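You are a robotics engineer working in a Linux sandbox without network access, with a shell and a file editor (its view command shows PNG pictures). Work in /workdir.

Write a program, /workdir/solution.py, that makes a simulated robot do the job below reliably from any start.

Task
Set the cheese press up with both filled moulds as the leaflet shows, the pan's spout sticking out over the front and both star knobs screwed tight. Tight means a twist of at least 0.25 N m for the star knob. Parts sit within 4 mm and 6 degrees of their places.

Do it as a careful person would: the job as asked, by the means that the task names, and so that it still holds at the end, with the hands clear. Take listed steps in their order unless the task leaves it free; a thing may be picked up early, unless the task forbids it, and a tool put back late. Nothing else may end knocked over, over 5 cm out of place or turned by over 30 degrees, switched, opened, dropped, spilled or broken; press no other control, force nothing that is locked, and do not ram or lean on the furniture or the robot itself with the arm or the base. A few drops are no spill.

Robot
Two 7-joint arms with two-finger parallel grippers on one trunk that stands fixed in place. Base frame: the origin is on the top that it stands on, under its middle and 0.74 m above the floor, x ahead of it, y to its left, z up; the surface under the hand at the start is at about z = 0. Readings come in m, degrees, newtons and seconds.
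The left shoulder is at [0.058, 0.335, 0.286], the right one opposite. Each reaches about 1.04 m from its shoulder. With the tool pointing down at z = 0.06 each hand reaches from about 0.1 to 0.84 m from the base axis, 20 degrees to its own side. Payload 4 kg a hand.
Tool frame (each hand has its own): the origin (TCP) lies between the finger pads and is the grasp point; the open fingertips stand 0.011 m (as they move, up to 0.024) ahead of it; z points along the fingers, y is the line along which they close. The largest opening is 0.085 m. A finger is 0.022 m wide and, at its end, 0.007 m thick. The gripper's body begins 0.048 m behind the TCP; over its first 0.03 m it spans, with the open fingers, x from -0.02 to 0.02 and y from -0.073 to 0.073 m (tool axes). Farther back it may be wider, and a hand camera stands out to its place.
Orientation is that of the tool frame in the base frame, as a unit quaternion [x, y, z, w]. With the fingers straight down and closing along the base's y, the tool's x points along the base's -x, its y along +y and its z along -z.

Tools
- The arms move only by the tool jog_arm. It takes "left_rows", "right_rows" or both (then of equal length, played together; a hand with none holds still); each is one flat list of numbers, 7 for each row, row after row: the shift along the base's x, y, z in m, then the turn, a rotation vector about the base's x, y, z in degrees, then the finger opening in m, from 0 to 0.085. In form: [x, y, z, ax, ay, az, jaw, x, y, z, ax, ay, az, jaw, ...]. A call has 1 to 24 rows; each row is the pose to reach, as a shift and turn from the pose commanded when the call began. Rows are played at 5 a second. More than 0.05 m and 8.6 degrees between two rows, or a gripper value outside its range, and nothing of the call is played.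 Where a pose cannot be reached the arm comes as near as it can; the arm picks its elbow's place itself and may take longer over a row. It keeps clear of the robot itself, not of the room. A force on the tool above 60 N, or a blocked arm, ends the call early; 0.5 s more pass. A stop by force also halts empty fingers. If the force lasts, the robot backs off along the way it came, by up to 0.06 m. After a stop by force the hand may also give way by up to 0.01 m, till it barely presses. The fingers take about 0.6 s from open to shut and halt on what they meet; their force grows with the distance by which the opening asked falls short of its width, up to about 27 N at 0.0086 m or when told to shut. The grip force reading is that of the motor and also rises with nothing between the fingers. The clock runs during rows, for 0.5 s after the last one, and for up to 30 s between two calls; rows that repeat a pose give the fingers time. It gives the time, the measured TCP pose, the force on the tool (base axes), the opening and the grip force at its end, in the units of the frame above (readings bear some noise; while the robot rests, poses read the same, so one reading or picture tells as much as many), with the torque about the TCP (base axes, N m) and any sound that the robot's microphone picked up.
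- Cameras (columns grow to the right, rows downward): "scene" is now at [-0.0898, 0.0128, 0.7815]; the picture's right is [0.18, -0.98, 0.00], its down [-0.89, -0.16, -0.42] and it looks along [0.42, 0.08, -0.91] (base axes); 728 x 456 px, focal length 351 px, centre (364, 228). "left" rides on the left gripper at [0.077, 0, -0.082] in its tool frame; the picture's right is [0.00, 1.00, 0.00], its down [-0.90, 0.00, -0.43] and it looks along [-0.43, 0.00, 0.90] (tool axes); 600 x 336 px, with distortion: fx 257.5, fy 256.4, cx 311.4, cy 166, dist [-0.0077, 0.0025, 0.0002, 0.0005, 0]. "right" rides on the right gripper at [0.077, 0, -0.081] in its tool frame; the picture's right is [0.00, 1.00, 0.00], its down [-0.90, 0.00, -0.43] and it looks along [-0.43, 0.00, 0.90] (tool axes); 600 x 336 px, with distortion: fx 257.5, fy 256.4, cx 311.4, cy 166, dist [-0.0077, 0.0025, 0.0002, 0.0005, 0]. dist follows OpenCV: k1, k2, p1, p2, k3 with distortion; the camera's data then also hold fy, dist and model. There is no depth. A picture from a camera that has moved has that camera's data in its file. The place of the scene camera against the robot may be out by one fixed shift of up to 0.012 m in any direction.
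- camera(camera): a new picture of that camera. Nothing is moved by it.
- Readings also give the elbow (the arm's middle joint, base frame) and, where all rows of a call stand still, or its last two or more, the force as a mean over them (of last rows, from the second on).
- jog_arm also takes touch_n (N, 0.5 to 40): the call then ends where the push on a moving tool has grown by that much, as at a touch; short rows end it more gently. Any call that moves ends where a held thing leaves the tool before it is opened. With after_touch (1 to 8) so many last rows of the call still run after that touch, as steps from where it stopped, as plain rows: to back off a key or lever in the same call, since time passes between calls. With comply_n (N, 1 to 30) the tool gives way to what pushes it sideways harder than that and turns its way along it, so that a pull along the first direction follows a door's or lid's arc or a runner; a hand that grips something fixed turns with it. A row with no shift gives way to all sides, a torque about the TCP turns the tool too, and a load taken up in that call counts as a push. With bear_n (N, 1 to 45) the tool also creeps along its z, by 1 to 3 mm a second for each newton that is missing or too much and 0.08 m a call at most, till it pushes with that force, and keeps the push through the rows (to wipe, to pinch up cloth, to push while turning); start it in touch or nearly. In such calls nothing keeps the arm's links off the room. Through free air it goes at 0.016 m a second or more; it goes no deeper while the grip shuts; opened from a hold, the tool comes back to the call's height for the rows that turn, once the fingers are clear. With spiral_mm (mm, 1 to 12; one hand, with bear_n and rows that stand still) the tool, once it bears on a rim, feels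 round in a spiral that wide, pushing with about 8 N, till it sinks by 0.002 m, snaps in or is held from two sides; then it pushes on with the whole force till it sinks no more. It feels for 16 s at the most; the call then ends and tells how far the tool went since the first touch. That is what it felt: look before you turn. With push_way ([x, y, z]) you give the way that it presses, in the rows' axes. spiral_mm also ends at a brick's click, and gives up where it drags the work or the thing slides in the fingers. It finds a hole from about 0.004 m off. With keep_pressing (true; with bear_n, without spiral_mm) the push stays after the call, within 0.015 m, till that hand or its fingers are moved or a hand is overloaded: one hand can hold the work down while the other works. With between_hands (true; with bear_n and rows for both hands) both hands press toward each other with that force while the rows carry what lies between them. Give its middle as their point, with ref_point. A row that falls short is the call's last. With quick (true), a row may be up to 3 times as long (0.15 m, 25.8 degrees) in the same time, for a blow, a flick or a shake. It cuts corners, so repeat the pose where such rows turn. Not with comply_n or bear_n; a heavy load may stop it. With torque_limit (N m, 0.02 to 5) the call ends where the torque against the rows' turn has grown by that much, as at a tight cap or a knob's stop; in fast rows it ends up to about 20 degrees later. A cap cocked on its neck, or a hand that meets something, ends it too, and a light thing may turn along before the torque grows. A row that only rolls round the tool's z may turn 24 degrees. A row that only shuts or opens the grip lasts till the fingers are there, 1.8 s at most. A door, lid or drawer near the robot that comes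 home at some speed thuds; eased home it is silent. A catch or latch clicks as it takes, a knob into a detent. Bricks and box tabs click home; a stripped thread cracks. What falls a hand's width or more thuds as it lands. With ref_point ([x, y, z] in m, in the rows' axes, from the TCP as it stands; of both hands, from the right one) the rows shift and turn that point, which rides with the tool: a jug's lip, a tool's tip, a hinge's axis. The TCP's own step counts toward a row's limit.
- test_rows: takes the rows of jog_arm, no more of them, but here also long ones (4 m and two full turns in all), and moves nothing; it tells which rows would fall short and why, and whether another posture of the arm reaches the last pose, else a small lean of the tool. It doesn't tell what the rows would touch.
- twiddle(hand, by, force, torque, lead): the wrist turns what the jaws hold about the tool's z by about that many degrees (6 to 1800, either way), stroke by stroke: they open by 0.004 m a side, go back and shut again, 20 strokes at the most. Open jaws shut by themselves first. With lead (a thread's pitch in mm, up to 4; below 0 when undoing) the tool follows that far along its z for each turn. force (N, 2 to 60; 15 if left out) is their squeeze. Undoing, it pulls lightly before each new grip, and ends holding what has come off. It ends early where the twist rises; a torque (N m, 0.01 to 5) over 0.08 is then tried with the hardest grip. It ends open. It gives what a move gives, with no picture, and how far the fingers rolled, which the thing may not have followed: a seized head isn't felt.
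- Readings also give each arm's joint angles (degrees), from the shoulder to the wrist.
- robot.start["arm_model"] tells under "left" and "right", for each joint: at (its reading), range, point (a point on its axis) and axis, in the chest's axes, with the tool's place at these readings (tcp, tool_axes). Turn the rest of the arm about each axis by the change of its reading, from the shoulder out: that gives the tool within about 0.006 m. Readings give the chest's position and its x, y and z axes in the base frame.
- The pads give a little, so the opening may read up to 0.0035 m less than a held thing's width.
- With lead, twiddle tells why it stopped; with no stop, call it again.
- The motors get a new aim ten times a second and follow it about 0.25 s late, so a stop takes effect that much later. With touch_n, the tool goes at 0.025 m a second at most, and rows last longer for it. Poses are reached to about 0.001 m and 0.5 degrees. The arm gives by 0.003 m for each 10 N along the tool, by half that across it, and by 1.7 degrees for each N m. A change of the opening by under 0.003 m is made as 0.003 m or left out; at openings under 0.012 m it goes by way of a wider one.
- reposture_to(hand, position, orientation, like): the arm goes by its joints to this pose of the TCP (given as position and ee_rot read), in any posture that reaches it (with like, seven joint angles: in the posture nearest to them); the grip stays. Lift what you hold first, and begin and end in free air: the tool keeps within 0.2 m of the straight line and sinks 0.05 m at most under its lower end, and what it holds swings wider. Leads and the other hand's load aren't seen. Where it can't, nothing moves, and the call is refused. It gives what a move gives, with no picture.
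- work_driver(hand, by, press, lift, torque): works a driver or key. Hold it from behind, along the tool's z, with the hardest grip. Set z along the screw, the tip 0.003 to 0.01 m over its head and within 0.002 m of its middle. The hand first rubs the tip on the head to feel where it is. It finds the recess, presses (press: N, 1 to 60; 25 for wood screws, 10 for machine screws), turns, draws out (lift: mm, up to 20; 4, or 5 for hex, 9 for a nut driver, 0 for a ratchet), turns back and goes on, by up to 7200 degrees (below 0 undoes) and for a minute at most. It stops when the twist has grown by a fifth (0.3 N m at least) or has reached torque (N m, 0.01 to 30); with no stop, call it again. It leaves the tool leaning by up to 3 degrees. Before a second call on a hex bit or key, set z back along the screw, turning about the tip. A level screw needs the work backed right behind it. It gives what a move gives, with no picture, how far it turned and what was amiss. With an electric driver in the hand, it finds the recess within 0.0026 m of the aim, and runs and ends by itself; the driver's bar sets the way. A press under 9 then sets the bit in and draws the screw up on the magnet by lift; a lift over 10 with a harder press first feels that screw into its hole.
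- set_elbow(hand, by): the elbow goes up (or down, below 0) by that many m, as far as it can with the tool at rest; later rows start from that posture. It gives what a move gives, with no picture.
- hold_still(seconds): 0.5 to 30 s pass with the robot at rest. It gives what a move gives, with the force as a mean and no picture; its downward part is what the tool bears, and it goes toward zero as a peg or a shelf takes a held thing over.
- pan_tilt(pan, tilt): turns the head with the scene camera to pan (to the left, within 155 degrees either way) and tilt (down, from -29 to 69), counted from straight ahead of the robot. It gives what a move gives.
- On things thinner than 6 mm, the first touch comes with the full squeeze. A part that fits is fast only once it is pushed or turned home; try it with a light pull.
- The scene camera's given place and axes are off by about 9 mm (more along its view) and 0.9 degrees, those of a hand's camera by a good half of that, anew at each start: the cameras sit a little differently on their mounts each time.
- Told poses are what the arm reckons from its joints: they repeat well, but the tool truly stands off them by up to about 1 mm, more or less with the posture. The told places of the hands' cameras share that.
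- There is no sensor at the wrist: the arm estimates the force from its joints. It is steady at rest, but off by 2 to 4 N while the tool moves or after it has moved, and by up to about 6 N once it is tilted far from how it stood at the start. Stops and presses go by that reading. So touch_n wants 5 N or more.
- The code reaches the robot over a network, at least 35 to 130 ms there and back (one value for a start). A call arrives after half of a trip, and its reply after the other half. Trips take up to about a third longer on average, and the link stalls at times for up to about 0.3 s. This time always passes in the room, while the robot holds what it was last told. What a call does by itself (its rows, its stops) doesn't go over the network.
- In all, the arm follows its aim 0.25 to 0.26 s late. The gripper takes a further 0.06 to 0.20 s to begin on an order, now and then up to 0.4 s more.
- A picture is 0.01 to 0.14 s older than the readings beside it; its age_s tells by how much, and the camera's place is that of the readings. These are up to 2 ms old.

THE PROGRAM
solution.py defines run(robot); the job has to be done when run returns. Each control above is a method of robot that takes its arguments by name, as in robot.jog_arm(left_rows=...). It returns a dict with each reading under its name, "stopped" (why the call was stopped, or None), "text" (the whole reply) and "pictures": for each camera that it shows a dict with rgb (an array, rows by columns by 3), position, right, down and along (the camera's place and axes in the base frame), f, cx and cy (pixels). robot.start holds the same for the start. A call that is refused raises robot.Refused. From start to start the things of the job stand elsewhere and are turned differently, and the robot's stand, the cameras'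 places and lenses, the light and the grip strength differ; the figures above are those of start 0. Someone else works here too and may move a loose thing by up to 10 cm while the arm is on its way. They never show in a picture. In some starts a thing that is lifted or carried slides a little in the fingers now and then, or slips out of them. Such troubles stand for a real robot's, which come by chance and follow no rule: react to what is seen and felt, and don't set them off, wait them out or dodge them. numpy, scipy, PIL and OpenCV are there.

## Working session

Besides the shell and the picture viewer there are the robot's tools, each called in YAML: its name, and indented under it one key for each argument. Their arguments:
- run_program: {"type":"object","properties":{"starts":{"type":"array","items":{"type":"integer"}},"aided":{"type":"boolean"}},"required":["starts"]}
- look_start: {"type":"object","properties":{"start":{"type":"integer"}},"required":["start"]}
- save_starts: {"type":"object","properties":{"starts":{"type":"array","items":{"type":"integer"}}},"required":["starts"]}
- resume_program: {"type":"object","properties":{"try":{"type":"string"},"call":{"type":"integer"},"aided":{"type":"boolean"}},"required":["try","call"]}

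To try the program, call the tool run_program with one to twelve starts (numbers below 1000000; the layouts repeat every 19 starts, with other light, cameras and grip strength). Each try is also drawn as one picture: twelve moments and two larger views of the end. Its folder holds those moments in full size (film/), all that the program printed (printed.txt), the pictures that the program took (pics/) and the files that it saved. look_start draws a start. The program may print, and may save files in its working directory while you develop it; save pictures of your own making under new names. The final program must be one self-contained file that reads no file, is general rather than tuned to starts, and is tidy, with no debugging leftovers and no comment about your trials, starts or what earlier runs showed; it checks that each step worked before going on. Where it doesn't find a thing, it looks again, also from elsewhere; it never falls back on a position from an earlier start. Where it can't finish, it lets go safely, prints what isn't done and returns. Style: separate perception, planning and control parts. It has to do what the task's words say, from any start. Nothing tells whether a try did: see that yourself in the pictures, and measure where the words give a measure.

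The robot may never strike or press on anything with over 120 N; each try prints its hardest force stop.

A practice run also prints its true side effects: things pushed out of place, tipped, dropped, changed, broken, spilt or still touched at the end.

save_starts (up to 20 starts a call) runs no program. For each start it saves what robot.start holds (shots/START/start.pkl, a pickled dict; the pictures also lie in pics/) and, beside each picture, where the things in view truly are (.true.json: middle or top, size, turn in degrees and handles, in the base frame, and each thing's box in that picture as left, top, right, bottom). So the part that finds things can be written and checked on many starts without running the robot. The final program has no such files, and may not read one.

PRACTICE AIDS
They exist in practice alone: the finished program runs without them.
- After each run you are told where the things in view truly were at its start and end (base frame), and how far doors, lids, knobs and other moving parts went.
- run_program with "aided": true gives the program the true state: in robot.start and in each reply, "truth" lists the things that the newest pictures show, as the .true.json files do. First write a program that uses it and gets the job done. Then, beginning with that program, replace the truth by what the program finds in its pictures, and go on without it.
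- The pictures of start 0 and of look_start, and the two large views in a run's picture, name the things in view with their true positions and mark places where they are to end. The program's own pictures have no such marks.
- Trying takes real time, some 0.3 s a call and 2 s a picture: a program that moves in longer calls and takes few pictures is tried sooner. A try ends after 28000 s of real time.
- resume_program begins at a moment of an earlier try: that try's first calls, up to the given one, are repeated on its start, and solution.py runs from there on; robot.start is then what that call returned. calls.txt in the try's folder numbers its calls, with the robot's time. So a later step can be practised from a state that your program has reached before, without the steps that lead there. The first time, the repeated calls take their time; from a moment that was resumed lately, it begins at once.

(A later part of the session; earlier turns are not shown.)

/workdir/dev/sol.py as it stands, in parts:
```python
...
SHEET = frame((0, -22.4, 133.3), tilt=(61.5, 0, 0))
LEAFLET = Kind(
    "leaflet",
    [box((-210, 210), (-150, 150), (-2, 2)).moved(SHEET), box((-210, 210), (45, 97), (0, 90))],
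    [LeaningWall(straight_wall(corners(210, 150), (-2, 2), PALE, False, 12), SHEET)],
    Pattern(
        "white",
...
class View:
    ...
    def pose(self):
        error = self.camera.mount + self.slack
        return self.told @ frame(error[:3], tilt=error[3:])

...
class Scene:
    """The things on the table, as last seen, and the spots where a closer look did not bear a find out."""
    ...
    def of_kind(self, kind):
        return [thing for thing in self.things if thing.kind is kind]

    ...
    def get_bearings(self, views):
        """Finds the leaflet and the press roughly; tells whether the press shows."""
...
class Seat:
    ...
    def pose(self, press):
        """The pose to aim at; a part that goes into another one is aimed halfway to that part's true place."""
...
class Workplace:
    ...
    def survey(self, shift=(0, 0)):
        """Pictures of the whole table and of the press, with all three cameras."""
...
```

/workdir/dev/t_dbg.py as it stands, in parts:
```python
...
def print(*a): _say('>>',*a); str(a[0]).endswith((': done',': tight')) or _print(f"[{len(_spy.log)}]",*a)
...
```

run_program:
  starts: [131,142,146,147,150,151,154,155,156,159,161,158]

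```text
start 131: the program ran to its end; ended at 1149 s after 623 calls; force stops 0; side effects: none; picture: runs/033_start131/film.png
truly, at the start (base frame, m): whey pan middle [0.298, 0.383, 0.011], turned -96.0 degrees; draining grid middle [0.573, 0.381, 0.015], turned -169.0 degrees; filled cheese mould middle [0.306, -0.198, 0.031], turned 61.0 degrees; wooden follower middle [0.428, -0.225, 0.02], turned -8.0 degrees; thick washer middle [0.551, -0.217, 0.003], turned -141.0 degrees; filled cheese mould middle [0.331, -0.376, 0.031], turned -107.0 degrees; wooden follower middle [0.464, -0.407, 0.02], turned 180.0 degrees; thick washer middle [0.2, -0.142, 0.003], turned 38.0 degrees; press beam middle [0.565, 0.198, 0.011], turned -3.0 degrees; star knob middle [0.484, -0.013, 0.022], turned 25.0 degrees; star knob middle [0.523, -0.085, 0.022], turned -91.0 degrees
truly, at the end (base frame, m): whey pan middle [0.301, 0.05, 0.041], turned -90.0 degrees; draining grid middle [0.316, 0.049, 0.049], turned 90.0 degrees; filled cheese mould middle [0.316, 0.106, 0.071], turned 91.0 degrees; wooden follower middle [0.316, 0.105, 0.098], turned 37.0 degrees; filled cheese mould middle [0.316, -0.006, 0.071], turned -48.0 degrees; wooden follower middle [0.316, -0.005, 0.098], turned -121.0 degrees; press beam middle [0.316, 0.05, 0.13], turned -90.0 degrees; star knob middle [0.317, -0.09, 0.16], turned 97.0 degrees; star knob middle [0.315, 0.188, 0.16], turned -13.0 degrees
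[624] The press is set up.
cpu 111 calls 624

start 142: the program ran to its end; ended at 1132 s after 613 calls; force stops 0; side effects: none; picture: runs/033_start142/film.png
truly, at the start (base frame, m): whey pan middle [0.232, 0.564, 0.011], turned -90.0 degrees; draining grid middle [0.41, 0.543, 0.015], turned -97.0 degrees; filled cheese mould middle [0.113, -0.007, 0.031], turned -106.0 degrees; wooden follower middle [0.243, -0.067, 0.02], turned 157.0 degrees; thick washer middle [0.394, 0.269, 0.003], turned 143.0 degrees; filled cheese mould middle [0.12, -0.131, 0.031], turned -162.0 degrees; wooden follower middle [0.364, -0.06, 0.02], turned 175.0 degrees; thick washer middle [0.356, 0.076, 0.003], turned -47.0 degrees; press beam middle [0.547, 0.53, 0.011], turned 98.0 degrees; star knob middle [0.45, 0.115, 0.022], turned -89.0 degrees; star knob middle [0.452, 0.039, 0.022], turned 85.0 degrees; leaflet middle [0.626, 0.111, 0.133], turned -96.0 degrees
truly, at the end (base frame, m): whey pan middle [0.251, 0.2, 0.041], turned -90.0 degrees; draining grid middle [0.266, 0.2, 0.049], turned -90.0 degrees; filled cheese mould middle [0.266, 0.255, 0.071], turned -106.0 degrees; wooden follower middle [0.266, 0.144, 0.098], turned 173.0 degrees; filled cheese mould middle [0.267, 0.145, 0.071], turned -178.0 degrees; wooden follower middle [0.266, 0.255, 0.098], turned -155.0 degrees; press beam middle [0.265, 0.199, 0.13], turned 90.0 degrees; star knob middle [0.263, 0.059, 0.16], turned -62.0 degrees; star knob middle [0.264, 0.342, 0.16], turned -156.0 degrees
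[614] The press is set up.
cpu 110 calls 614

start 146: the program ran to its end; ended at 1194 s after 626 calls; force stops 0; side effects: none; picture: runs/033_start146/film.png
truly, at the start (base frame, m): whey pan middle [0.303, 0.275, 0.011], turned -98.0 degrees; draining grid middle [0.531, 0.342, 0.015], turned -117.0 degrees; filled cheese mould middle [0.252, -0.294, 0.031], turned 149.0 degrees; wooden follower middle [0.389, -0.309, 0.02], turned -53.0 degrees; thick washer middle [0.181, -0.029, 0.003], turned -156.0 degrees; filled cheese mould middle [0.242, -0.453, 0.031], turned -97.0 degrees; wooden follower middle [0.435, -0.454, 0.02], turned 153.0 degrees; thick washer middle [0.521, -0.013, 0.003], turned -37.0 degrees; press beam middle [0.586, 0.127, 0.011], turned -178.0 degrees; star knob middle [0.488, -0.155, 0.022], turned -89.0 degrees; star knob middle [0.522, -0.275, 0.014], turned -87.0 degrees; leaflet middle [0.675, -0.222, 0.133], turned -95.0 degrees
truly, at the end (base frame, m): whey pan middle [0.301, -0.05, 0.041], turned -90.0 degrees; draining grid middle [0.316, -0.05, 0.049], turned -90.0 degrees; filled cheese mould middle [0.317, 0.006, 0.071], turned 165.0 degrees; wooden follower middle [0.316, 0.006, 0.098], turned -8.0 degrees; filled cheese mould middle [0.315, -0.106, 0.071], turned -19.0 degrees; wooden follower middle [0.315, -0.106, 0.098], turned -146.0 degrees; press beam middle [0.315, -0.05, 0.13], turned 90.0 degrees; star knob middle [0.314, -0.192, 0.16], turned -15.0 degrees; star knob middle [0.316, 0.088, 0.16], turned 17.0 degrees
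[627] The press is set up.
cpu 110 calls 627

start 147: the program ran to its end; ended at 1607 s after 928 calls; force stops 0; side effects: none; picture: runs/033_start147/film.png
truly, at the start (base frame, m): whey pan middle [0.196, 0.548, 0.011], turned -109.0 degrees; draining grid middle [0.459, 0.647, 0.015], turned 158.0 degrees; filled cheese mould middle [0.152, 0.099, 0.031], turned -112.0 degrees; wooden follower middle [0.323, -0.053, 0.02], turned -59.0 degrees; thick washer middle [0.433, 0.356, 0.003], turned -168.0 degrees; filled cheese mould middle [0.167, -0.041, 0.031], turned -83.0 degrees; wooden follower middle [0.495, -0.169, 0.02], turned 21.0 degrees; thick washer middle [0.477, -0.059, 0.003], turned 37.0 degrees; press beam middle [0.559, 0.463, 0.011], turned -2.0 degrees; star knob middle [0.48, 0.16, 0.022], turned -83.0 degrees; star knob middle [0.425, 0.013, 0.014], turned -89.0 degrees; leaflet middle [0.671, 0.114, 0.133], turned -93.0 degrees
truly, at the end (base frame, m): whey pan middle [0.302, 0.25, 0.041], turned -90.0 degrees; draining grid middle [0.315, 0.25, 0.049], turned 90.0 degrees; filled cheese mould middle [0.316, 0.307, 0.071], turned -51.0 degrees; wooden follower middle [0.316, 0.306, 0.098], turned -12.0 degrees; filled cheese mould middle [0.315, 0.194, 0.071], turned -84.0 degrees; wooden follower middle [0.315, 0.194, 0.098], turned 70.0 degrees; press beam middle [0.315, 0.251, 0.13], turned -90.0 degrees; star knob middle [0.315, 0.388, 0.16], turned -5.0 degrees; star knob middle [0.315, 0.108, 0.16], turned -16.0 degrees
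[172] draining grid: it does not sit in its place
[201] draining grid: it is not where it was
[232] draining grid: it is not where it was
[401] follower: the follower slipped out of the left hand
[486] follower: the follower slipped out of the left hand
[613] washer: it is not where it was
[658] washer: the washer slipped out of the left hand
[929] The press is set up.
cpu 165 calls 929

start 150: the program ran to its end; ended at 1199 s after 625 calls; force stops 0; side effects: none; picture: runs/033_start150/film.png
truly, at the start (base frame, m): whey pan middle [0.298, 0.383, 0.011], turned -96.0 degrees; draining grid middle [0.574, 0.381, 0.015], turned -169.0 degrees; filled cheese mould middle [0.306, -0.198, 0.031], turned 61.0 degrees; wooden follower middle [0.428, -0.225, 0.02], turned -8.0 degrees; thick washer middle [0.551, -0.217, 0.003], turned -141.0 degrees; filled cheese mould middle [0.33, -0.376, 0.031], turned -107.0 degrees; wooden follower middle [0.464, -0.407, 0.02], turned 180.0 degrees; thick washer middle [0.2, -0.142, 0.003], turned 38.0 degrees; press beam middle [0.565, 0.198, 0.011], turned -3.0 degrees; star knob middle [0.484, -0.013, 0.022], turned 25.0 degrees; star knob middle [0.523, -0.085, 0.022], turned -91.0 degrees
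truly, at the end (base frame, m): whey pan middle [0.301, 0.051, 0.041], turned -90.0 degrees; draining grid middle [0.316, 0.051, 0.049], turned 90.0 degrees; filled cheese mould middle [0.316, 0.107, 0.071], turned 90.0 degrees; wooden follower middle [0.315, 0.106, 0.098], turned 37.0 degrees; thick washer middle [0.315, 0.19, 0.144], turned -93.0 degrees; filled cheese mould middle [0.316, -0.005, 0.071], turned -47.0 degrees; wooden follower middle [0.315, -0.004, 0.098], turned -120.0 degrees; thick washer middle [0.315, -0.09, 0.144], turned 53.0 degrees; press beam middle [0.316, 0.049, 0.13], turned -90.0 degrees; star knob middle [0.317, -0.09, 0.16], turned 101.0 degrees; star knob middle [0.315, 0.188, 0.16], turned 1.0 degrees
[626] The press is set up.
cpu 111 calls 626

start 151: the program ran to its end; ended at 1172 s after 634 calls; force stops 0; side effects: none; picture: runs/033_start151/film.png
truly, at the start (base frame, m): whey pan middle [0.246, 0.381, 0.011], turned -109.0 degrees; draining grid middle [0.459, 0.273, 0.015], turned 80.0 degrees; filled cheese mould middle [0.347, -0.198, 0.031], turned -81.0 degrees; wooden follower middle [0.163, 0.019, 0.02], turned 149.0 degrees; thick washer middle [0.201, -0.073, 0.003], turned -64.0 degrees; filled cheese mould middle [0.199, -0.299, 0.031], turned -178.0 degrees; wooden follower middle [0.312, -0.365, 0.02], turned -103.0 degrees; thick washer middle [0.46, 0.077, 0.003], turned -113.0 degrees; press beam middle [0.671, 0.356, 0.011], turned -106.0 degrees; star knob middle [0.512, -0.045, 0.022], turned -121.0 degrees; star knob middle [0.492, -0.133, 0.022], turned -74.0 degrees; leaflet middle [0.675, -0.109, 0.133], turned -88.0 degrees
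truly, at the end (base frame, m): whey pan middle [0.3, 0.05, 0.041], turned -90.0 degrees; draining grid middle [0.315, 0.051, 0.049], turned 90.0 degrees; filled cheese mould middle [0.315, 0.106, 0.071], turned -37.0 degrees; wooden follower middle [0.315, 0.106, 0.098], turned 178.0 degrees; filled cheese mould middle [0.314, -0.006, 0.071], turned -148.0 degrees; wooden follower middle [0.315, -0.006, 0.098], turned -44.0 degrees; press beam middle [0.315, 0.05, 0.13], turned -90.0 degrees; star knob middle [0.313, 0.189, 0.16], turned -73.0 degrees; star knob middle [0.315, -0.092, 0.16], turned -6.0 degrees
[635] The press is set up.
cpu 114 calls 635

start 154: the program ran to its end; ended at 1248 s after 653 calls; force stops 0; side effects: none; picture: runs/033_start154/film.png
truly, at the start (base frame, m): whey pan middle [0.222, 0.397, 0.011], turned -96.0 degrees; draining grid middle [0.45, 0.4, 0.015], turned -24.0 degrees; filled cheese mould middle [0.173, -0.217, 0.031], turned 0.0 degrees; wooden follower middle [0.423, -0.231, 0.02], turned -116.0 degrees; thick washer middle [0.132, 0.0, 0.003], turned -157.0 degrees; filled cheese mould middle [0.285, -0.37, 0.031], turned -68.0 degrees; wooden follower middle [0.441, -0.402, 0.02], turned -111.0 degrees; thick washer middle [0.421, -0.133, 0.008], turned -111.0 degrees; press beam middle [0.607, 0.171, 0.011], turned 4.0 degrees; star knob middle [0.483, -0.035, 0.022], turned -92.0 degrees; star knob middle [0.491, -0.104, 0.022], turned -90.0 degrees; leaflet middle [0.678, -0.127, 0.133], turned -93.0 degrees
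truly, at the end (base frame, m): whey pan middle [0.301, 0.049, 0.041], turned -90.0 degrees; draining grid middle [0.316, 0.05, 0.049], turned -90.0 degrees; filled cheese mould middle [0.316, -0.007, 0.071], turned 30.0 degrees; wooden follower middle [0.315, 0.106, 0.098], turned -72.0 degrees; filled cheese mould middle [0.316, 0.106, 0.071], turned 5.0 degrees; wooden follower middle [0.316, -0.007, 0.098], turned -52.0 degrees; press beam middle [0.315, 0.049, 0.13], turned -90.0 degrees; star knob middle [0.315, 0.188, 0.16], turned 4.0 degrees; star knob middle [0.315, -0.092, 0.16], turned -1.0 degrees
[654] The press is set up.
cpu 120 calls 654

start 155: the program ran to its end; ended at 1179 s after 622 calls; force stops 0; side effects: none; picture: runs/033_start155/film.png
truly, at the start (base frame, m): whey pan middle [0.202, 0.58, 0.011], turned -116.0 degrees; draining grid middle [0.435, 0.621, 0.015], turned -85.0 degrees; filled cheese mould middle [0.151, 0.027, 0.031], turned -81.0 degrees; wooden follower middle [0.415, 0.014, 0.02], turned -178.0 degrees; thick washer middle [0.696, 0.356, 0.003], turned 58.0 degrees; filled cheese mould middle [0.289, -0.101, 0.031], turned 77.0 degrees; wooden follower middle [0.433, -0.1, 0.02], turned -2.0 degrees; thick washer middle [0.457, 0.279, 0.003], turned -168.0 degrees; press beam middle [0.601, 0.522, 0.011], turned -89.0 degrees; star knob middle [0.514, 0.18, 0.022], turned -90.0 degrees; star knob middle [0.491, 0.106, 0.022], turned -95.0 degrees; leaflet middle [0.685, 0.085, 0.133], turned -92.0 degrees
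truly, at the end (base frame, m): whey pan middle [0.302, 0.251, 0.041], turned -91.0 degrees; draining grid middle [0.317, 0.251, 0.049], turned -90.0 degrees; filled cheese mould middle [0.317, 0.195, 0.071], turned -36.0 degrees; wooden follower middle [0.317, 0.307, 0.098], turned -147.0 degrees; filled cheese mould middle [0.317, 0.307, 0.071], turned 136.0 degrees; wooden follower middle [0.316, 0.195, 0.098], turned 12.0 degrees; press beam middle [0.315, 0.25, 0.13], turned -90.0 degrees; star knob middle [0.315, 0.388, 0.16], turned -8.0 degrees; star knob middle [0.316, 0.111, 0.16], turned 149.0 degrees
[623] The press is set up.
cpu 114 calls 623

start 156: the program ran to its end; ended at 1205 s after 656 calls; force stops 0; side effects: none; picture: runs/033_start156/film.png
truly, at the start (base frame, m): whey pan middle [0.334, 0.289, 0.011], turned -111.0 degrees; draining grid middle [0.587, 0.254, 0.015], turned -101.0 degrees; filled cheese mould middle [0.173, -0.314, 0.031], turned -75.0 degrees; wooden follower middle [0.182, -0.034, 0.02], turned 146.0 degrees; thick washer middle [0.491, -0.019, 0.003], turned 34.0 degrees; filled cheese mould middle [0.344, -0.473, 0.031], turned -55.0 degrees; wooden follower middle [0.352, -0.34, 0.02], turned -41.0 degrees; press beam middle [0.592, 0.091, 0.011], turned -177.0 degrees; star knob middle [0.508, -0.138, 0.022], turned -103.0 degrees; star knob middle [0.484, -0.344, 0.014], turned -19.0 degrees; leaflet middle [0.692, -0.22, 0.133], turned -90.0 degrees
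truly, at the end (base frame, m): whey pan middle [0.301, -0.051, 0.041], turned -90.0 degrees; draining grid middle [0.315, -0.05, 0.049], turned -90.0 degrees; filled cheese mould middle [0.314, -0.107, 0.071], turned -60.0 degrees; wooden follower middle [0.315, 0.006, 0.098], turned 131.0 degrees; filled cheese mould middle [0.316, 0.006, 0.071], turned 19.0 degrees; wooden follower middle [0.315, -0.107, 0.098], turned 4.0 degrees; press beam middle [0.314, -0.05, 0.13], turned 90.0 degrees; star knob middle [0.315, -0.192, 0.16], turned -14.0 degrees; star knob middle [0.317, 0.091, 0.16], turned 119.0 degrees
[95] whey pan: it is not where it was
[657] The press is set up.
cpu 122 calls 657

start 159: the program ran to its end; ended at 1364 s after 771 calls; force stops 0; side effects: none; picture: runs/033_start159/film.png
truly, at the start (base frame, m): whey pan middle [0.31, 0.382, 0.011], turned -102.0 degrees; draining grid middle [0.557, 0.407, 0.015], turned -154.0 degrees; filled cheese mould middle [0.21, -0.203, 0.031], turned -108.0 degrees; wooden follower middle [0.397, -0.287, 0.02], turned -28.0 degrees; thick washer middle [0.356, -0.189, 0.003], turned -18.0 degrees; filled cheese mould middle [0.246, -0.355, 0.031], turned -99.0 degrees; wooden follower middle [0.376, -0.426, 0.02], turned -122.0 degrees; thick washer middle [0.509, -0.223, 0.003], turned 103.0 degrees; press beam middle [0.579, 0.191, 0.011], turned -174.0 degrees; star knob middle [0.494, -0.029, 0.022], turned -84.0 degrees; star knob middle [0.514, -0.1, 0.022], turned -90.0 degrees
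truly, at the end (base frame, m): whey pan middle [0.3, 0.049, 0.041], turned -90.0 degrees; draining grid middle [0.316, 0.05, 0.049], turned 90.0 degrees; filled cheese mould middle [0.317, 0.106, 0.071], turned -78.0 degrees; wooden follower middle [0.316, 0.106, 0.098], turned 33.0 degrees; filled cheese mould middle [0.317, -0.005, 0.071], turned -74.0 degrees; wooden follower middle [0.316, -0.005, 0.098], turned -47.0 degrees; press beam middle [0.316, 0.049, 0.13], turned 90.0 degrees; star knob middle [0.315, -0.092, 0.16], turned -6.0 degrees; star knob middle [0.314, 0.188, 0.16], turned -31.0 degrees
[232] cheese mould: the cheese mould slipped out of the left hand
[460] washer: the washer slipped out of the left hand
[506] washer: the washer slipped out of the left hand
[772] The press is set up.
cpu 130 calls 772

start 161: the program ran to its end; ended at 1231 s after 621 calls; force stops 0; side effects: none; picture: runs/033_start161/film.png
truly, at the start (base frame, m): whey pan middle [0.232, 0.564, 0.011], turned -90.0 degrees; draining grid middle [0.41, 0.543, 0.015], turned -97.0 degrees; filled cheese mould middle [0.113, -0.007, 0.031], turned -106.0 degrees; wooden follower middle [0.243, -0.067, 0.02], turned 157.0 degrees; thick washer middle [0.394, 0.269, 0.003], turned 143.0 degrees; filled cheese mould middle [0.12, -0.131, 0.031], turned -162.0 degrees; wooden follower middle [0.364, -0.06, 0.02], turned 175.0 degrees; thick washer middle [0.356, 0.076, 0.003], turned -47.0 degrees; press beam middle [0.547, 0.53, 0.011], turned 98.0 degrees; star knob middle [0.45, 0.115, 0.022], turned -89.0 degrees; star knob middle [0.452, 0.039, 0.022], turned 85.0 degrees; leaflet middle [0.626, 0.111, 0.133], turned -96.0 degrees
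truly, at the end (base frame, m): whey pan middle [0.252, 0.201, 0.041], turned -90.0 degrees; draining grid middle [0.267, 0.2, 0.049], turned -90.0 degrees; filled cheese mould middle [0.266, 0.257, 0.071], turned -106.0 degrees; wooden follower middle [0.265, 0.144, 0.098], turned -172.0 degrees; filled cheese mould middle [0.266, 0.144, 0.071], turned -178.0 degrees; wooden follower middle [0.267, 0.256, 0.098], turned -140.0 degrees; press beam middle [0.265, 0.2, 0.13], turned 90.0 degrees; star knob middle [0.263, 0.059, 0.16], turned -62.0 degrees; star knob middle [0.264, 0.342, 0.16], turned -159.0 degrees
[622] The press is set up.
cpu 115 calls 622

start 158: the program ran to its end; ended at 1139 s after 615 calls; force stops 0; side effects: none; picture: runs/033_start158/film.png
truly, at the start (base frame, m): whey pan middle [0.189, 0.577, 0.011], turned -61.0 degrees; draining grid middle [0.435, 0.621, 0.015], turned -90.0 degrees; filled cheese mould middle [0.18, 0.075, 0.031], turned -67.0 degrees; wooden follower middle [0.322, -0.012, 0.02], turned -106.0 degrees; thick washer middle [0.702, 0.435, 0.003], turned -170.0 degrees; filled cheese mould middle [0.185, -0.163, 0.031], turned -43.0 degrees; wooden follower middle [0.332, -0.125, 0.02], turned 110.0 degrees; thick washer middle [0.199, 0.249, 0.003], turned -49.0 degrees; press beam middle [0.556, 0.548, 0.011], turned -91.0 degrees; star knob middle [0.501, 0.181, 0.022], turned 121.0 degrees; star knob middle [0.457, -0.04, 0.014], turned -82.0 degrees; leaflet middle [0.686, 0.069, 0.133], turned -87.0 degrees
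truly, at the end (base frame, m): whey pan middle [0.301, 0.25, 0.041], turned -91.0 degrees; draining grid middle [0.316, 0.251, 0.049], turned -91.0 degrees; filled cheese mould middle [0.317, 0.307, 0.071], turned -6.0 degrees; wooden follower middle [0.316, 0.306, 0.098], turned -62.0 degrees; filled cheese mould middle [0.316, 0.194, 0.071], turned -43.0 degrees; wooden follower middle [0.316, 0.194, 0.098], turned 139.0 degrees; press beam middle [0.316, 0.25, 0.13], turned -90.0 degrees; star knob middle [0.314, 0.391, 0.16], turned -143.0 degrees; star knob middle [0.315, 0.108, 0.16], turned -15.0 degrees
[616] The press is set up.
cpu 109 calls 616
```

```bash
cd /workdir/dev && python j8.py 033 2>&1 | tail -30; ls /workdir; ls /workdir/dev | head -80
```

```text
033_start131 no leaflet
033_start142 no leaflet
033_start146 no leaflet
033_start147 no leaflet
033_start150 no leaflet
033_start151 no leaflet
033_start154 no leaflet
033_start155 no leaflet
033_start156 no leaflet
033_start158 no leaflet
033_start159 no leaflet
033_start161 no leaflet
dev
pics
runs
shots
solution.py
src
start0
v
an.py
base.py
build.py
c1.py
e1.py
e2.py
e3.py
e4.py
e5.py
e6.py
e7.py
e8.py
ed.py
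j1.py
j2.py
j3.py
j4.py
j5.py
j6.py
j7.py
j8.py
j9.py
k1.py
k2.py
k3.py
k4.py
k5.py
m1.py
m2.py
m3.py
m4.py
meas.py
mk_replay.py
mk_resume.py
mont.py
p1.py
p2.py
p3.py
p4.py
p5.py
p6.py
p7.py
q1.py
q2.py
q3.py
q4.py
q5.py
q6.py
q7.py
rp.py
showlog.py
sol.py
t_check.py
t_dbg.py
t_drop.py
t_knob.py
t_state.py
t_survey.py
tj.py
tools.py
x1.npy
```

```bash
cd /workdir/dev && cat j8.py; echo ------; cat j7.py; echo -----; cat build.py; ls ../runs | tail -15; ls ../runs/033_start147
```

```text
# shift of the leaflet's print in the head pictures of a run, against the first
from rp import *
import re
for d in sorted(sum([glob.glob(f'../runs/{p}*/log.pkl') for p in sys.argv[1:]],[])):
    name=d.split('/')[2]; R=Run(name,False)
    tr=open(R.dir+'/trace.txt').read(); m=re.search(r'find leaflet \(([-\d.]+),([-\d.]+),0.0\) y([-\d.]+)',tr)
    if not m: print(name,'no leaflet'); continue
    P=frame((float(m[1]),float(m[2]),0),float(m[3]))@SHEET
    idx=[i for i in R.pics if R.L[i-1][1]['camera']=='scene']; v0=R.view(idx[1])
    g=lambda v:cv2.normalize(cv2.cvtColor(v.raw,cv2.COLOR_BGR2GRAY),None,0,255,cv2.NORM_MINMAX)
    pts=carry(P,at_height(lattice(np.linspace(-150,150,5),[-110,-40,30]).reshape(-1,2),0))
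    uv,ok=v0.project(pts); g0=g(v0); out=[]; last=np.zeros(2)
    for i in idx[2:]:
        gi=g(R.view(i)); sh=[]
        for (u,w),o in zip(uv,ok):
            u,w=int(u),int(w)
            if not o or w<9 or u<9: continue
            t=g0[w-8:w+9,u-8:u+9]; y0,x0=max(0,w-40),max(0,u-40); s=gi[y0:w+41,x0:u+41]
            if t.shape!=(17,17) or t.std()<8: continue
            c=cv2.matchTemplate(s,t,cv2.TM_CCOEFF_NORMED); _,b,_,p=cv2.minMaxLoc(c)
            if b>0.8: sh.append((p[0]+x0+8-u,p[1]+y0+8-w))
        if len(sh)>=4:
            s=np.median(sh,0)
            if length(s-last)>=1: out.append((prev,i,s)); last=s
            prev=i
    plans=[(int(a),b) for a,b in re.findall(r'\[(\d+)\] plan (\w+)',tr)]
    print(name,int(name.split('start')[1])%19,[(a,b,s.tolist(),[p for j,p in plans if j<b][-1]) for a,b,s in out],flush=True)
------
# did the leaflet / brush / peg board move?  first against last head picture
import sys,glob,pickle,cv2,numpy as np
tiles=[]
for f in sorted(sum([glob.glob(f'../runs/{p}*/film') for p in sys.argv[1:]],[])):
    fs=sorted(glob.glob(f+'/*.png')); ims=[cv2.imread(x).astype(np.float32) for x in fs]
    a=np.median(ims[1:5],axis=0); b=ims[-1]
    d=np.abs(a-b).max(2); t=(b*0.6).astype(np.uint8); t[cv2.blur(d,(3,3))>25]=(0,0,255)
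    t=cv2.resize(t,(384,240),interpolation=cv2.INTER_AREA); cv2.putText(t,f.split('/')[2],(2,14),0,0.5,(0,255,255)); tiles.append(t)
while len(tiles)%4: tiles.append(tiles[0]*0)
cv2.imwrite('../v/a.png',np.vstack([np.hstack(tiles[i:i+4]) for i in range(0,len(tiles),4)]))
-----
import glob,sys
src=''.join(open(f).read() for f in sorted(glob.glob('/workdir/src/*.py')))
open('/workdir/dev/sol.py','w').write(src)
extra=''.join(open('/workdir/dev/'+f).read() for f in sys.argv[1:] if f!='final')
if len(sys.argv)>1: open('/workdir/solution.py','w').write(src+extra)
032_start138
032_start139
032_start140
033_start131
033_start142
033_start146
033_start147
033_start150
033_start151
033_start154
033_start155
033_start156
033_start158
033_start159
033_start161
calls.txt
film
film.png
log.pkl
pics
printed.txt
solution.py
trace.txt
```

```bash
cd /workdir/dev && grep -i leaflet ../runs/033_start1*/trace.txt | head -20; head -30 ../runs/033_start147/trace.txt | cut -c1-200; grep -n "leaflet" ../src/*.py | head -30; python j7.py 033
```

```text
[81]  find peg board (490.5,140.1,0.0) y90.1 t0.0
[81]  find beam (558.9,463.9,0.0) y177.6 t0.0
[81]  find whey pan (208.6,543.6,0.0) y-108.5 t0.0
[81]  find draining grid (458.6,647.5,0.0) y157.7 t0.0
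[81]  find cheese mould (166.8,-41.3,0.0) y0.0 t0.0
[81]  find cheese mould (151.0,98.2,0.0) y0.0 t0.0
[81]  find follower (323.3,-53.2,0.0) y0.0 t0.0
[81]  find follower (495.4,-168.9,0.0) y0.0 t0.0
[81]  find star knob (481.2,160.8,8.0) y-29.5 t0.0
[81]  find star knob (427.0,13.4,0.0) y-35.2 t0.0
[81]  find washer (432.4,356.3,0.0) y0.0 t0.0
[81]  find washer (477.3,-59.1,0.0) y0.0 t0.0
[81] plan whey pan (208.8,543.5,0.0) y-108.5 t0.0 left lean 12 to (314.8,250.2,30.0) y-89.9 t0.0 open 24 cost 0.53 t 112.7
[89]  confirm whey pan True (208.5,542.3,0.0) y-108.5 t0.0 ['0.80/52'] 
[94]  confirm whey pan True (208.3,542.4,0.0) y-108.5 t0.0 ['0.81/72'] 
[100]  lower left 0.2 [ 0.3 -1. ] [-1.  -0.2  0.1]
[101]  take 2.9 [-54.5  34.8  -6.9 126.1  -0.9  30.3 -22.3]
[108]  held True (316.3,251.5,44.3) y-89.7 t1.6 ['0.72/39', '0.93/138']  slack [ 0.3  0.  -0. ]
[114]  held True (316.1,249.4,44.0) y-89.9 t1.5 ['0.78/39', '0.93/138', '0.85/64']  slack [ 0.3  0.  -0. ]
[118]  lower left 0.3 [ 0.4 -0.7] [ 1.3 -1.6 -0.5]
[129]  confirm whey pan True (314.2,251.7,30.0) y-90.2 t0.0 ['0.87/92', '0.92/67', '0.94/134'] 
[129] >> whey pan: done
[129] plan draining grid (458.6,647.6,0.0) y157.7 t0.0 left lean 12 to (314.5,250.9,34.0) y89.9 t0.0 open 26 cost 0.34 t 204.0
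[137]  confirm draining grid True (458.3,647.6,0.0) y157.7 t0.0 ['0.96/150'] 
[142]  confirm draining grid True (458.3,647.5,0.0) y157.8 t0.0 ['0.86/127'] 
[148]  lower left -0.9 [-0.7  0.6] [ 1.5 -0.7 -0.1]
[149]  take 10.1 [-40.1  51.9   3.8  78.7  -9.2  60.6 -20.1]
[156]  held True (312.7,249.7,68.6) y89.8 t0.3 ['0.71/101', '0.95/108']  slack [0.3 0.4 1. ]
[159]   * jog_arm ['stopped in row 3 (left hand): the force on the tool changed by as much as was asked; the commanded pose now li'] [322.2 250.5  89.8] [0.2, -1.7, -1.7]
[159]  lower left 16.8 [ 1.  -0.7] [ 0.2 -1.7 -1.7]
../src/b_models.py:264:# The leaflet is a sheet that leans back on a stand.
../src/b_models.py:267:    "leaflet",
../src/d_scene.py:93:        """The wall, which stands right behind the leaflet and the other things."""
../src/d_scene.py:94:        depths = [leaflet.at[0] + 105 for leaflet in self.of_kind(LEAFLET)]
../src/d_scene.py:99:        """Finds the leaflet and the press roughly; tells whether the press shows."""
../src/d_scene.py:100:        leaflets = [Thing(LEAFLET, pose) for pose in suspects(LEAFLET.pattern, views, count=1)]
../src/d_scene.py:101:        self.things, self.press = leaflets or self.of_kind(LEAFLET), None
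../src/d_scene.py:144:        self.things = [self.press, *brushes, *self.find_leaflet(views)]
../src/d_scene.py:149:    def find_leaflet(self, views):
../src/d_scene.py:150:        """The leaflet in a list: placed by its edges if these show, else by its colour, else as first seen."""
../src/d_scene.py:153:            leaflet, match = best_fit(LEAFLET, guesses, views, [self.press], reaches=COARSE)
../src/d_scene.py:154:            return [leaflet if match.good else Thing(LEAFLET, pose)]
../src/e_planning.py:442:def leaflet_steps():
../src/e_planning.py:443:    """The seats in the order of the leaflet."""
../src/h_job.py:26:        For travel, `beside` is the arm that stays where it is, and the light leaflet gets a wider berth.
../src/h_job.py:30:            solids += [solid.grown(12) for leaflet in self.scene.of_kind(LEAFLET) for solid in leaflet.solids]
../src/h_job.py:135:        self.seats = leaflet_steps()
```

View /workdir/v/a.png

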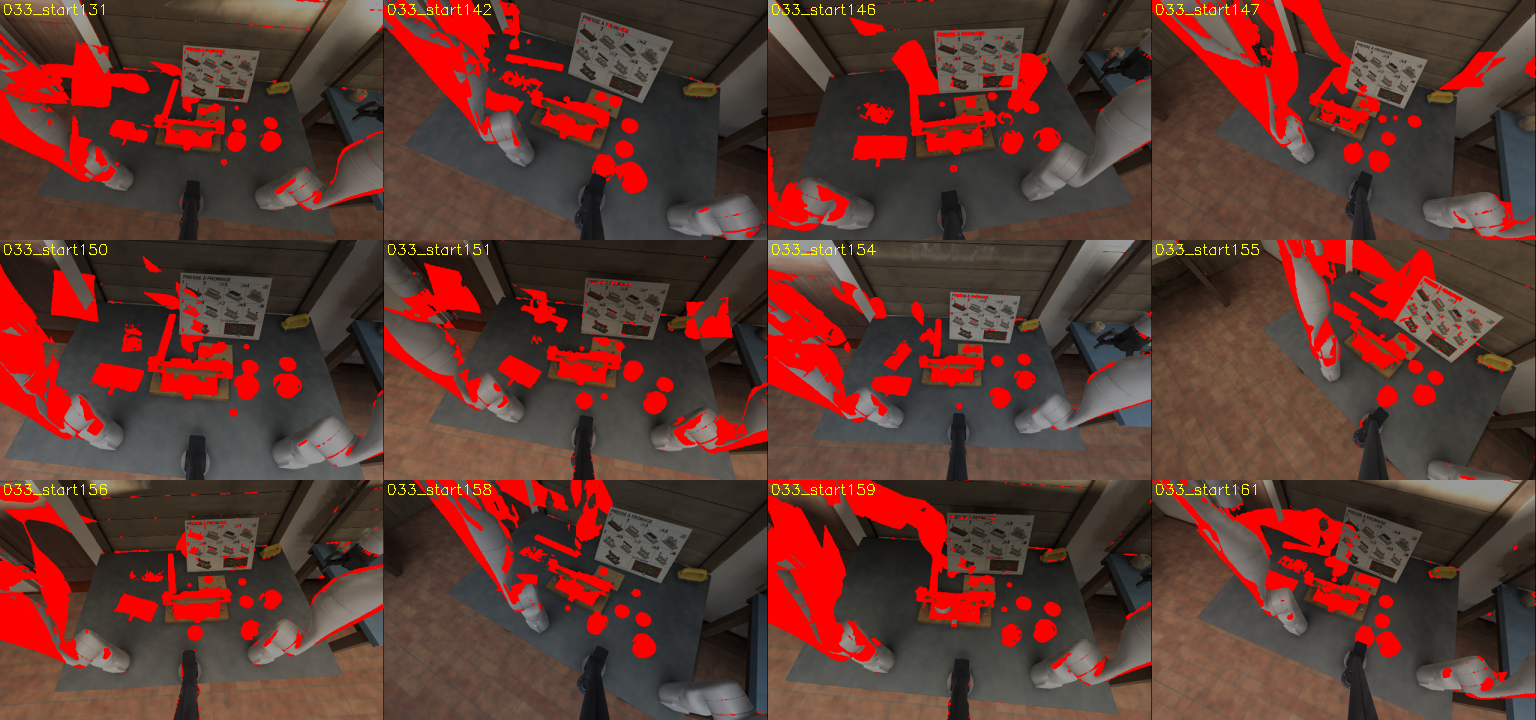

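```bash
cd /workdir/dev && cat t_dbg.py | head -80; cat rp.py; sed -n 85,160p ../src/d_scene.py
```

```text
# ---- development wrapper (not part of the final program)
import pickle, time, traceback
np.set_printoptions(suppress=True,linewidth=200,precision=1)
_NAMES={'whey pan':PAN,'draining grid':GRID,'filled cheese mould':MOULD,'wooden follower':FOLLOWER,'thick washer':WASHER,'press beam':BEAM,'star knob':KNOB}
_MID={PAN:(0,-14,11),GRID:(0,0,15),MOULD:(0,0,31),FOLLOWER:(0,0,20),WASHER:(0,0,3),BEAM:(0,0,11),KNOB:(0,0,14)}
class _Spy:
    def __init__(s,robot): s._r=robot; s.start=robot.start; s.Refused=robot.Refused; s.log=[('start',{},robot.start)]; s.truth=[]
    def __getattr__(s,n):
        def f(**k):
            try: r=getattr(s._r,n)(**k)
            except s._r.Refused as e:
                s.log.append((n,k,('refused',str(e)))); raise
            keep=dict(r)
            if n!='camera': keep.pop('pictures',None)
            else: keep['pictures']={c:{**p,'rgb':cv2.imencode('.png',np.ascontiguousarray(p['rgb']))[1]} for c,p in r['pictures'].items()}
            s.log.append((n,k,keep))
            if r.get('truth'):
                t=r['truth']; s.truth=(t['things'] if isinstance(t,dict) else t)+s.truth[:30]
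            if n=='twiddle' or 'spiral_mm' in k or r.get('stopped') or any('heard' in q or 'sound' in q for q in r):
                h=k.get('hand') or ('left' if 'left_rows' in k else 'right')
                _say('  *',n,[l[:110] for l in r['text'].split('\n') if not l.startswith(('left_','right_','chest','head','time','left joints','right joints'))],np.array(r.get(h+'_position',0))*1000,r.get(h+'_ft_force'))
            return r
        return f
_LINES=[]
def _say(*a): _LINES.append(f"[{len(_spy.log)}] "+' '.join(str(x) for x in a))
def _err(t):
    T=[x for x in _spy.truth[:14] if _NAMES.get(x['name']) is t.kind]
    if not T: return ''
    c=carry(t.pose,_MID[t.kind]); x=min(T,key=lambda x:length(np.array(x['centre'])*1000-c))
    return f"err{c-np.array(x['centre'])*1000} tilt {tilt_of(t.pose):.1f}/{x['tilt']}"
def _wrap(cls,name,after):
    f=getattr(cls,name)
    def g(self,*a,**k):
        r=f(self,*a,**k); after(self,r,*a); return r
    setattr(cls,name,g)
def _pl(T): return f"({T[0,3]:.1f},{T[1,3]:.1f},{T[2,3]:.1f}) y{yaw_of(T):.1f} t{tilt_of(T):.1f}"
def _m(S,t,V): return [f"{m.share:.2f}/{m.expected:.0f}" for m in (S.match(t,[v],S.without(t)) for v in V)]
_wrap(Scene,'confirm',lambda S,r,t,V,*a:_say(' confirm',t.kind.name,r,_pl(t.pose),_m(S,t,V),_err(t)))
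_wrap(Scene,'fit_held',lambda S,r,t,V,*a:_say(' held',r,_pl(t.pose),_m(S,t,V),_err(t),'slack',V[0].slack[:3]))
_wrap(Scene,'add_best',lambda S,r,k,*a:_say(' find',k.name,r and _pl(r.pose)))
_wrap(Arm,'lower',lambda A,r,t:_say(' lower left',round(r,1),A.tool[:2,3]-t[:2,3],A.reading('ft_force')))
_wrap(Arm,'take',lambda A,r,p,g:_say(' take',round(A.opening,1),A.reading('joint angles')))
_wrap(Arm,'load_is_fast',lambda A,r:_say(' fast',r,_pl(A.load.pose)))
_wrap(Job,'plan',lambda J,r,s:_say('plan',s.kind.name,_pl(r.part.pose),r.hand,'lean',round(tilt_of(r.part.pose@r.grasp.pose@DOWN)),'to',_pl(r.goal),'open',r.grasp.opening,'cost',round(r.cost,2),'t',J.rig.readings['time_s']))
_run=run; _print=print
def print(*a): _say('>>',*a); str(a[0]).endswith((': done',': tight')) or _print(f"[{len(_spy.log)}]",*a)
def run(robot):
    global _spy
    _spy=_Spy(robot); t0=time.process_time()
    try: _run(_spy)
    except Exception: _print(traceback.format_exc()[-1500:])
    finally:
        _print('cpu',round(time.process_time()-t0),'calls',len(_spy.log))
        open('trace.txt','w').write('\n'.join(_LINES)+'\n'); pickle.dump(_spy.log,open('log.pkl','wb'))
"""Offline helpers on the log of a run: views by call number, with the calibration redone from the survey."""
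from tools import *
import glob,os
NAMES={'whey pan':PAN,'draining grid':GRID,'filled cheese mould':MOULD,'wooden follower':FOLLOWER,'thick washer':WASHER,'press beam':BEAM,'star knob':KNOB,'leaflet':LEAFLET}
MID={PAN:(0,-14,11),GRID:(0,0,15),MOULD:(0,0,31),FOLLOWER:(0,0,20),WASHER:(0,0,3),BEAM:(0,0,11),KNOB:(0,0,14),LEAFLET:(0,0,133)}
KN={k.name:k for k in (*STOCK,PRESS,BRUSH,LEAFLET)}
class Run:
    def __init__(s,name,calib=True):
        s.dir=sorted(glob.glob(f'/workdir/runs/{name}'))[-1]; s.L=pickle.load(open(s.dir+'/log.pkl','rb'))
        s.cams={c:Camera() for c in ('scene','left','right')}
        s.pics=[i+1 for i,(n,k,r) in enumerate(s.L) if n=='camera']
        s.survey=[s.view(i) for i in s.pics[1:18]]
        if calib:
            f=s.dir+'/calib.pkl'; s.S=Scene()
            if not os.path.exists(f):
                s.S.get_bearings(s.survey[:1]); s.S.calibrate(s.survey); s.S.take_stock(s.survey); s.S.refine(s.survey)
                pickle.dump(([(t.kind.name,t.pose) for t in s.S.things],{c:k.mount for c,k in s.cams.items()}),open(f,'wb'))
            T,M=pickle.load(open(f,'rb')); s.S.things=[Thing(KN[n],p) for n,p in T]; s.S.press=s.S.things[0]
            for c in M: s.cams[c].mount=M[c]
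    def at(s,i): return max(p for p in s.pics if p<=i)
    def rd(s,i): return next(r for n,k,r in s.L[:i][::-1] if isinstance(r,dict) and 'left_position' in r)
    def view(s,i):
        i=s.at(i); n,k,r=s.L[i-1]; c=k['camera']; p=dict(r['pictures'][c]); p['rgb']=cv2.imdecode(p['rgb'],1)
        v=View(s.cams[c],p,rsolids(s.rd(i),c)); v.name=c; v.i=i; v.raw=p['rgb'][:,:,::-1].copy(); return v
    def truth(s,i):
        t=s.L[s.at(i)-1][2].get('truth',[]); return t['things'] if isinstance(t,dict) else t
    def things(s,i):
        "upright things of the truth in that picture"
        out=[]
        for x in s.truth(i):
            k=NAMES.get(x['name'])
            if k and k is not LEAFLET:
                R=frame(yaw=x['yaw']); out.append(Thing(k,frame(np.array(x['centre'])*1000-carry(R,MID[k])+(carry(R,(0,2,0)) if k is KNOB else 0),x['yaw'])))
        return out
if __name__=='__main__':
    R=Run(sys.argv[1],False); cols=int(sys.argv[2]); sc=float(sys.argv[3]); ims=[];lab=[]
    for a in sys.argv[4:]:
        for i in ([p for p in R.pics if int(a.split('-')[0])<=p<=int(a.split('-')[1])] if '-' in a else [int(a)]):
            v=R.view(i); ims.append(v.raw[:336,64:664].copy() if v.name=='scene' else v.raw); lab.append(f'{v.i} {v.name}')
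    mont(ims,'/workdir/v/a.png',cols,sc,lab)

    def without(self, *things):
        return [thing for thing in self.things if thing not in things]

    def forget(self, thing):
        self.things = self.without(thing)

    def room(self):
        """The wall, which stands right behind the leaflet and the other things."""
        depths = [leaflet.at[0] + 105 for leaflet in self.of_kind(LEAFLET)]
        depths += [thing.skin(40)[:, 0].max() + 14 for thing in self.without(*self.screens)]
        return [box((max(depths), 1000), (-1000, 1000), (0, 1500))] if self.of_kind(LEAFLET) else []

    def get_bearings(self, views):
        """Finds the leaflet and the press roughly; tells whether the press shows."""
        leaflets = [Thing(LEAFLET, pose) for pose in suspects(LEAFLET.pattern, views, count=1)]
        self.things, self.press = leaflets or self.of_kind(LEAFLET), None
        poses = suspects(PRESS.pattern, views, self.things, count=3)
        if poses:
            press, match = best_fit(PRESS, poses, views[:1], self.things, reaches=COARSE)
            if match.share > 0.35:
                # The press is the same from both sides; its y axis shall point away from the robot.
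                self.press = Thing(PRESS, frame(press.at, wrapped(2 * (yaw_of(press.pose) + 90)) / 2 - 90))
                self.things.append(self.press)
        return self.press is not None

    def calibrate(self, views):
        """Finds the press and the errors of the cameras' mounts together; tells whether that worked.

        The first view is the head's, which has placed the press roughly and may be out by some centimetres.
        """
        rough, head = self.press.pose, views[0]
        distant = [view for view in views if length(view.pose[:3, 3] - self.press.at) > 325]

        def start_from(shift):
            for view in views:
                view.camera.mount, view.slack = np.zeros(6), np.zeros(6)
            head.camera.mount[:3] = shift @ head.told[:3, :3]
            self.press.pose = nudged(rough, shift)

        def share_from(shift):
            start_from(shift)
            fit({self.press: LEVEL}, distant, self.things, COARSE, mounts=True)
            return fit({self.press: LEVEL}, views, self.things, mounts=True, postures=True)[self.press].share

        shifts = sorted(lattice(range(-40, 41, 20), range(-45, 46, 15), [0]).reshape(-1, 3), key=length)
        shares = []
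        for shift in shifts:
            shares.append(share_from(shift))
            if shares[-1] > 0.86:
                return True
        if share_from(shifts[np.argmax(shares)]) > 0.78:
            return True
        start_from(np.zeros(3))
        return False

    def take_stock(self, views):
        """Finds all things round the press."""
        brushes = [Thing(BRUSH, pose) for pose in suspects(BRUSH.pattern, views, count=1, least=0.4)]
        self.things = [self.press, *brushes, *self.find_leaflet(views)]
        for kind, count in STOCK.items():
            while len(self.of_kind(kind)) < count and self.find(kind, views):
                pass

    def find_leaflet(self, views):
        """The leaflet in a list: placed by its edges if these show, else by its colour, else as first seen."""
        for pose in suspects(LEAFLET.pattern, views, count=1):
            guesses = [nudged(pose, (*shift, 0)) for shift in [(0, 0), *ring(20, 4)]]
            leaflet, match = best_fit(LEAFLET, guesses, views, [self.press], reaches=COARSE)
            return [leaflet if match.good else Thing(LEAFLET, pose)]
        return self.of_kind(LEAFLET)

    def refine(self, views):
        """Fits the cameras' mounts and all things that stand level together."""
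        level = {thing: LEVEL for thing in self.things if thing not in self.screens and tilt_of(thing.pose) < 1}
        fit(level, views, self.things, FINE[2:], mounts=True, postures=True)
```

```bash
cd /workdir/dev && ls ../runs/033_start155/pics | head; ls ../runs/033_start155/pics | wc -l; ls ../runs/033_start155/film; python - <<'E'
import re
s=open('j8.py').read()
a=s.index("    tr=open"); b=s.index("    idx=[i")
s=s[:a]+"    tr=open(R.dir+'/trace.txt').read(); S=Scene(); S.get_bearings(R.survey[:1]); P=S.of_kind(LEAFLET)[0].pose@SHEET\n"+s[b:]
s=s.replace("out=[]; last=np.zeros(2)","out=[]; last=np.zeros(2); prev=0; seen=0").replace("            prev=i\n","            prev=i; seen+=1\n").replace("print(name,","print(name,seen,prev,len(R.L),")
open('j8.py','w').write(s)
E
python j8.py 033
```

```text
000_left.json
000_left.png
000_right.json
000_right.png
000_scene.json
000_scene.png
012_scene.json
012_scene.png
014_scene.json
014_scene.png
228
00_0s.png
01_39s.png
02_110s.png
03_206s.png
04_266s.png
05_356s.png
06_491s.png
07_546s.png
08_622s.png
09_795s.png
10_1076s.png
11_1179s.png
033_start131 33 621 624 17 []
033_start142 33 612 614 9 []
033_start146 32 625 627 13 []
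033_start147 54 927 929 14 []
033_start150 33 623 626 17 []
033_start151 33 632 635 18 []
033_start154 33 651 654 2 []
033_start155 33 620 623 3 []
033_start156 35 653 657 4 []
033_start158 33 613 616 6 []
033_start159 41 769 772 7 []
033_start161 32 620 622 9 []
```

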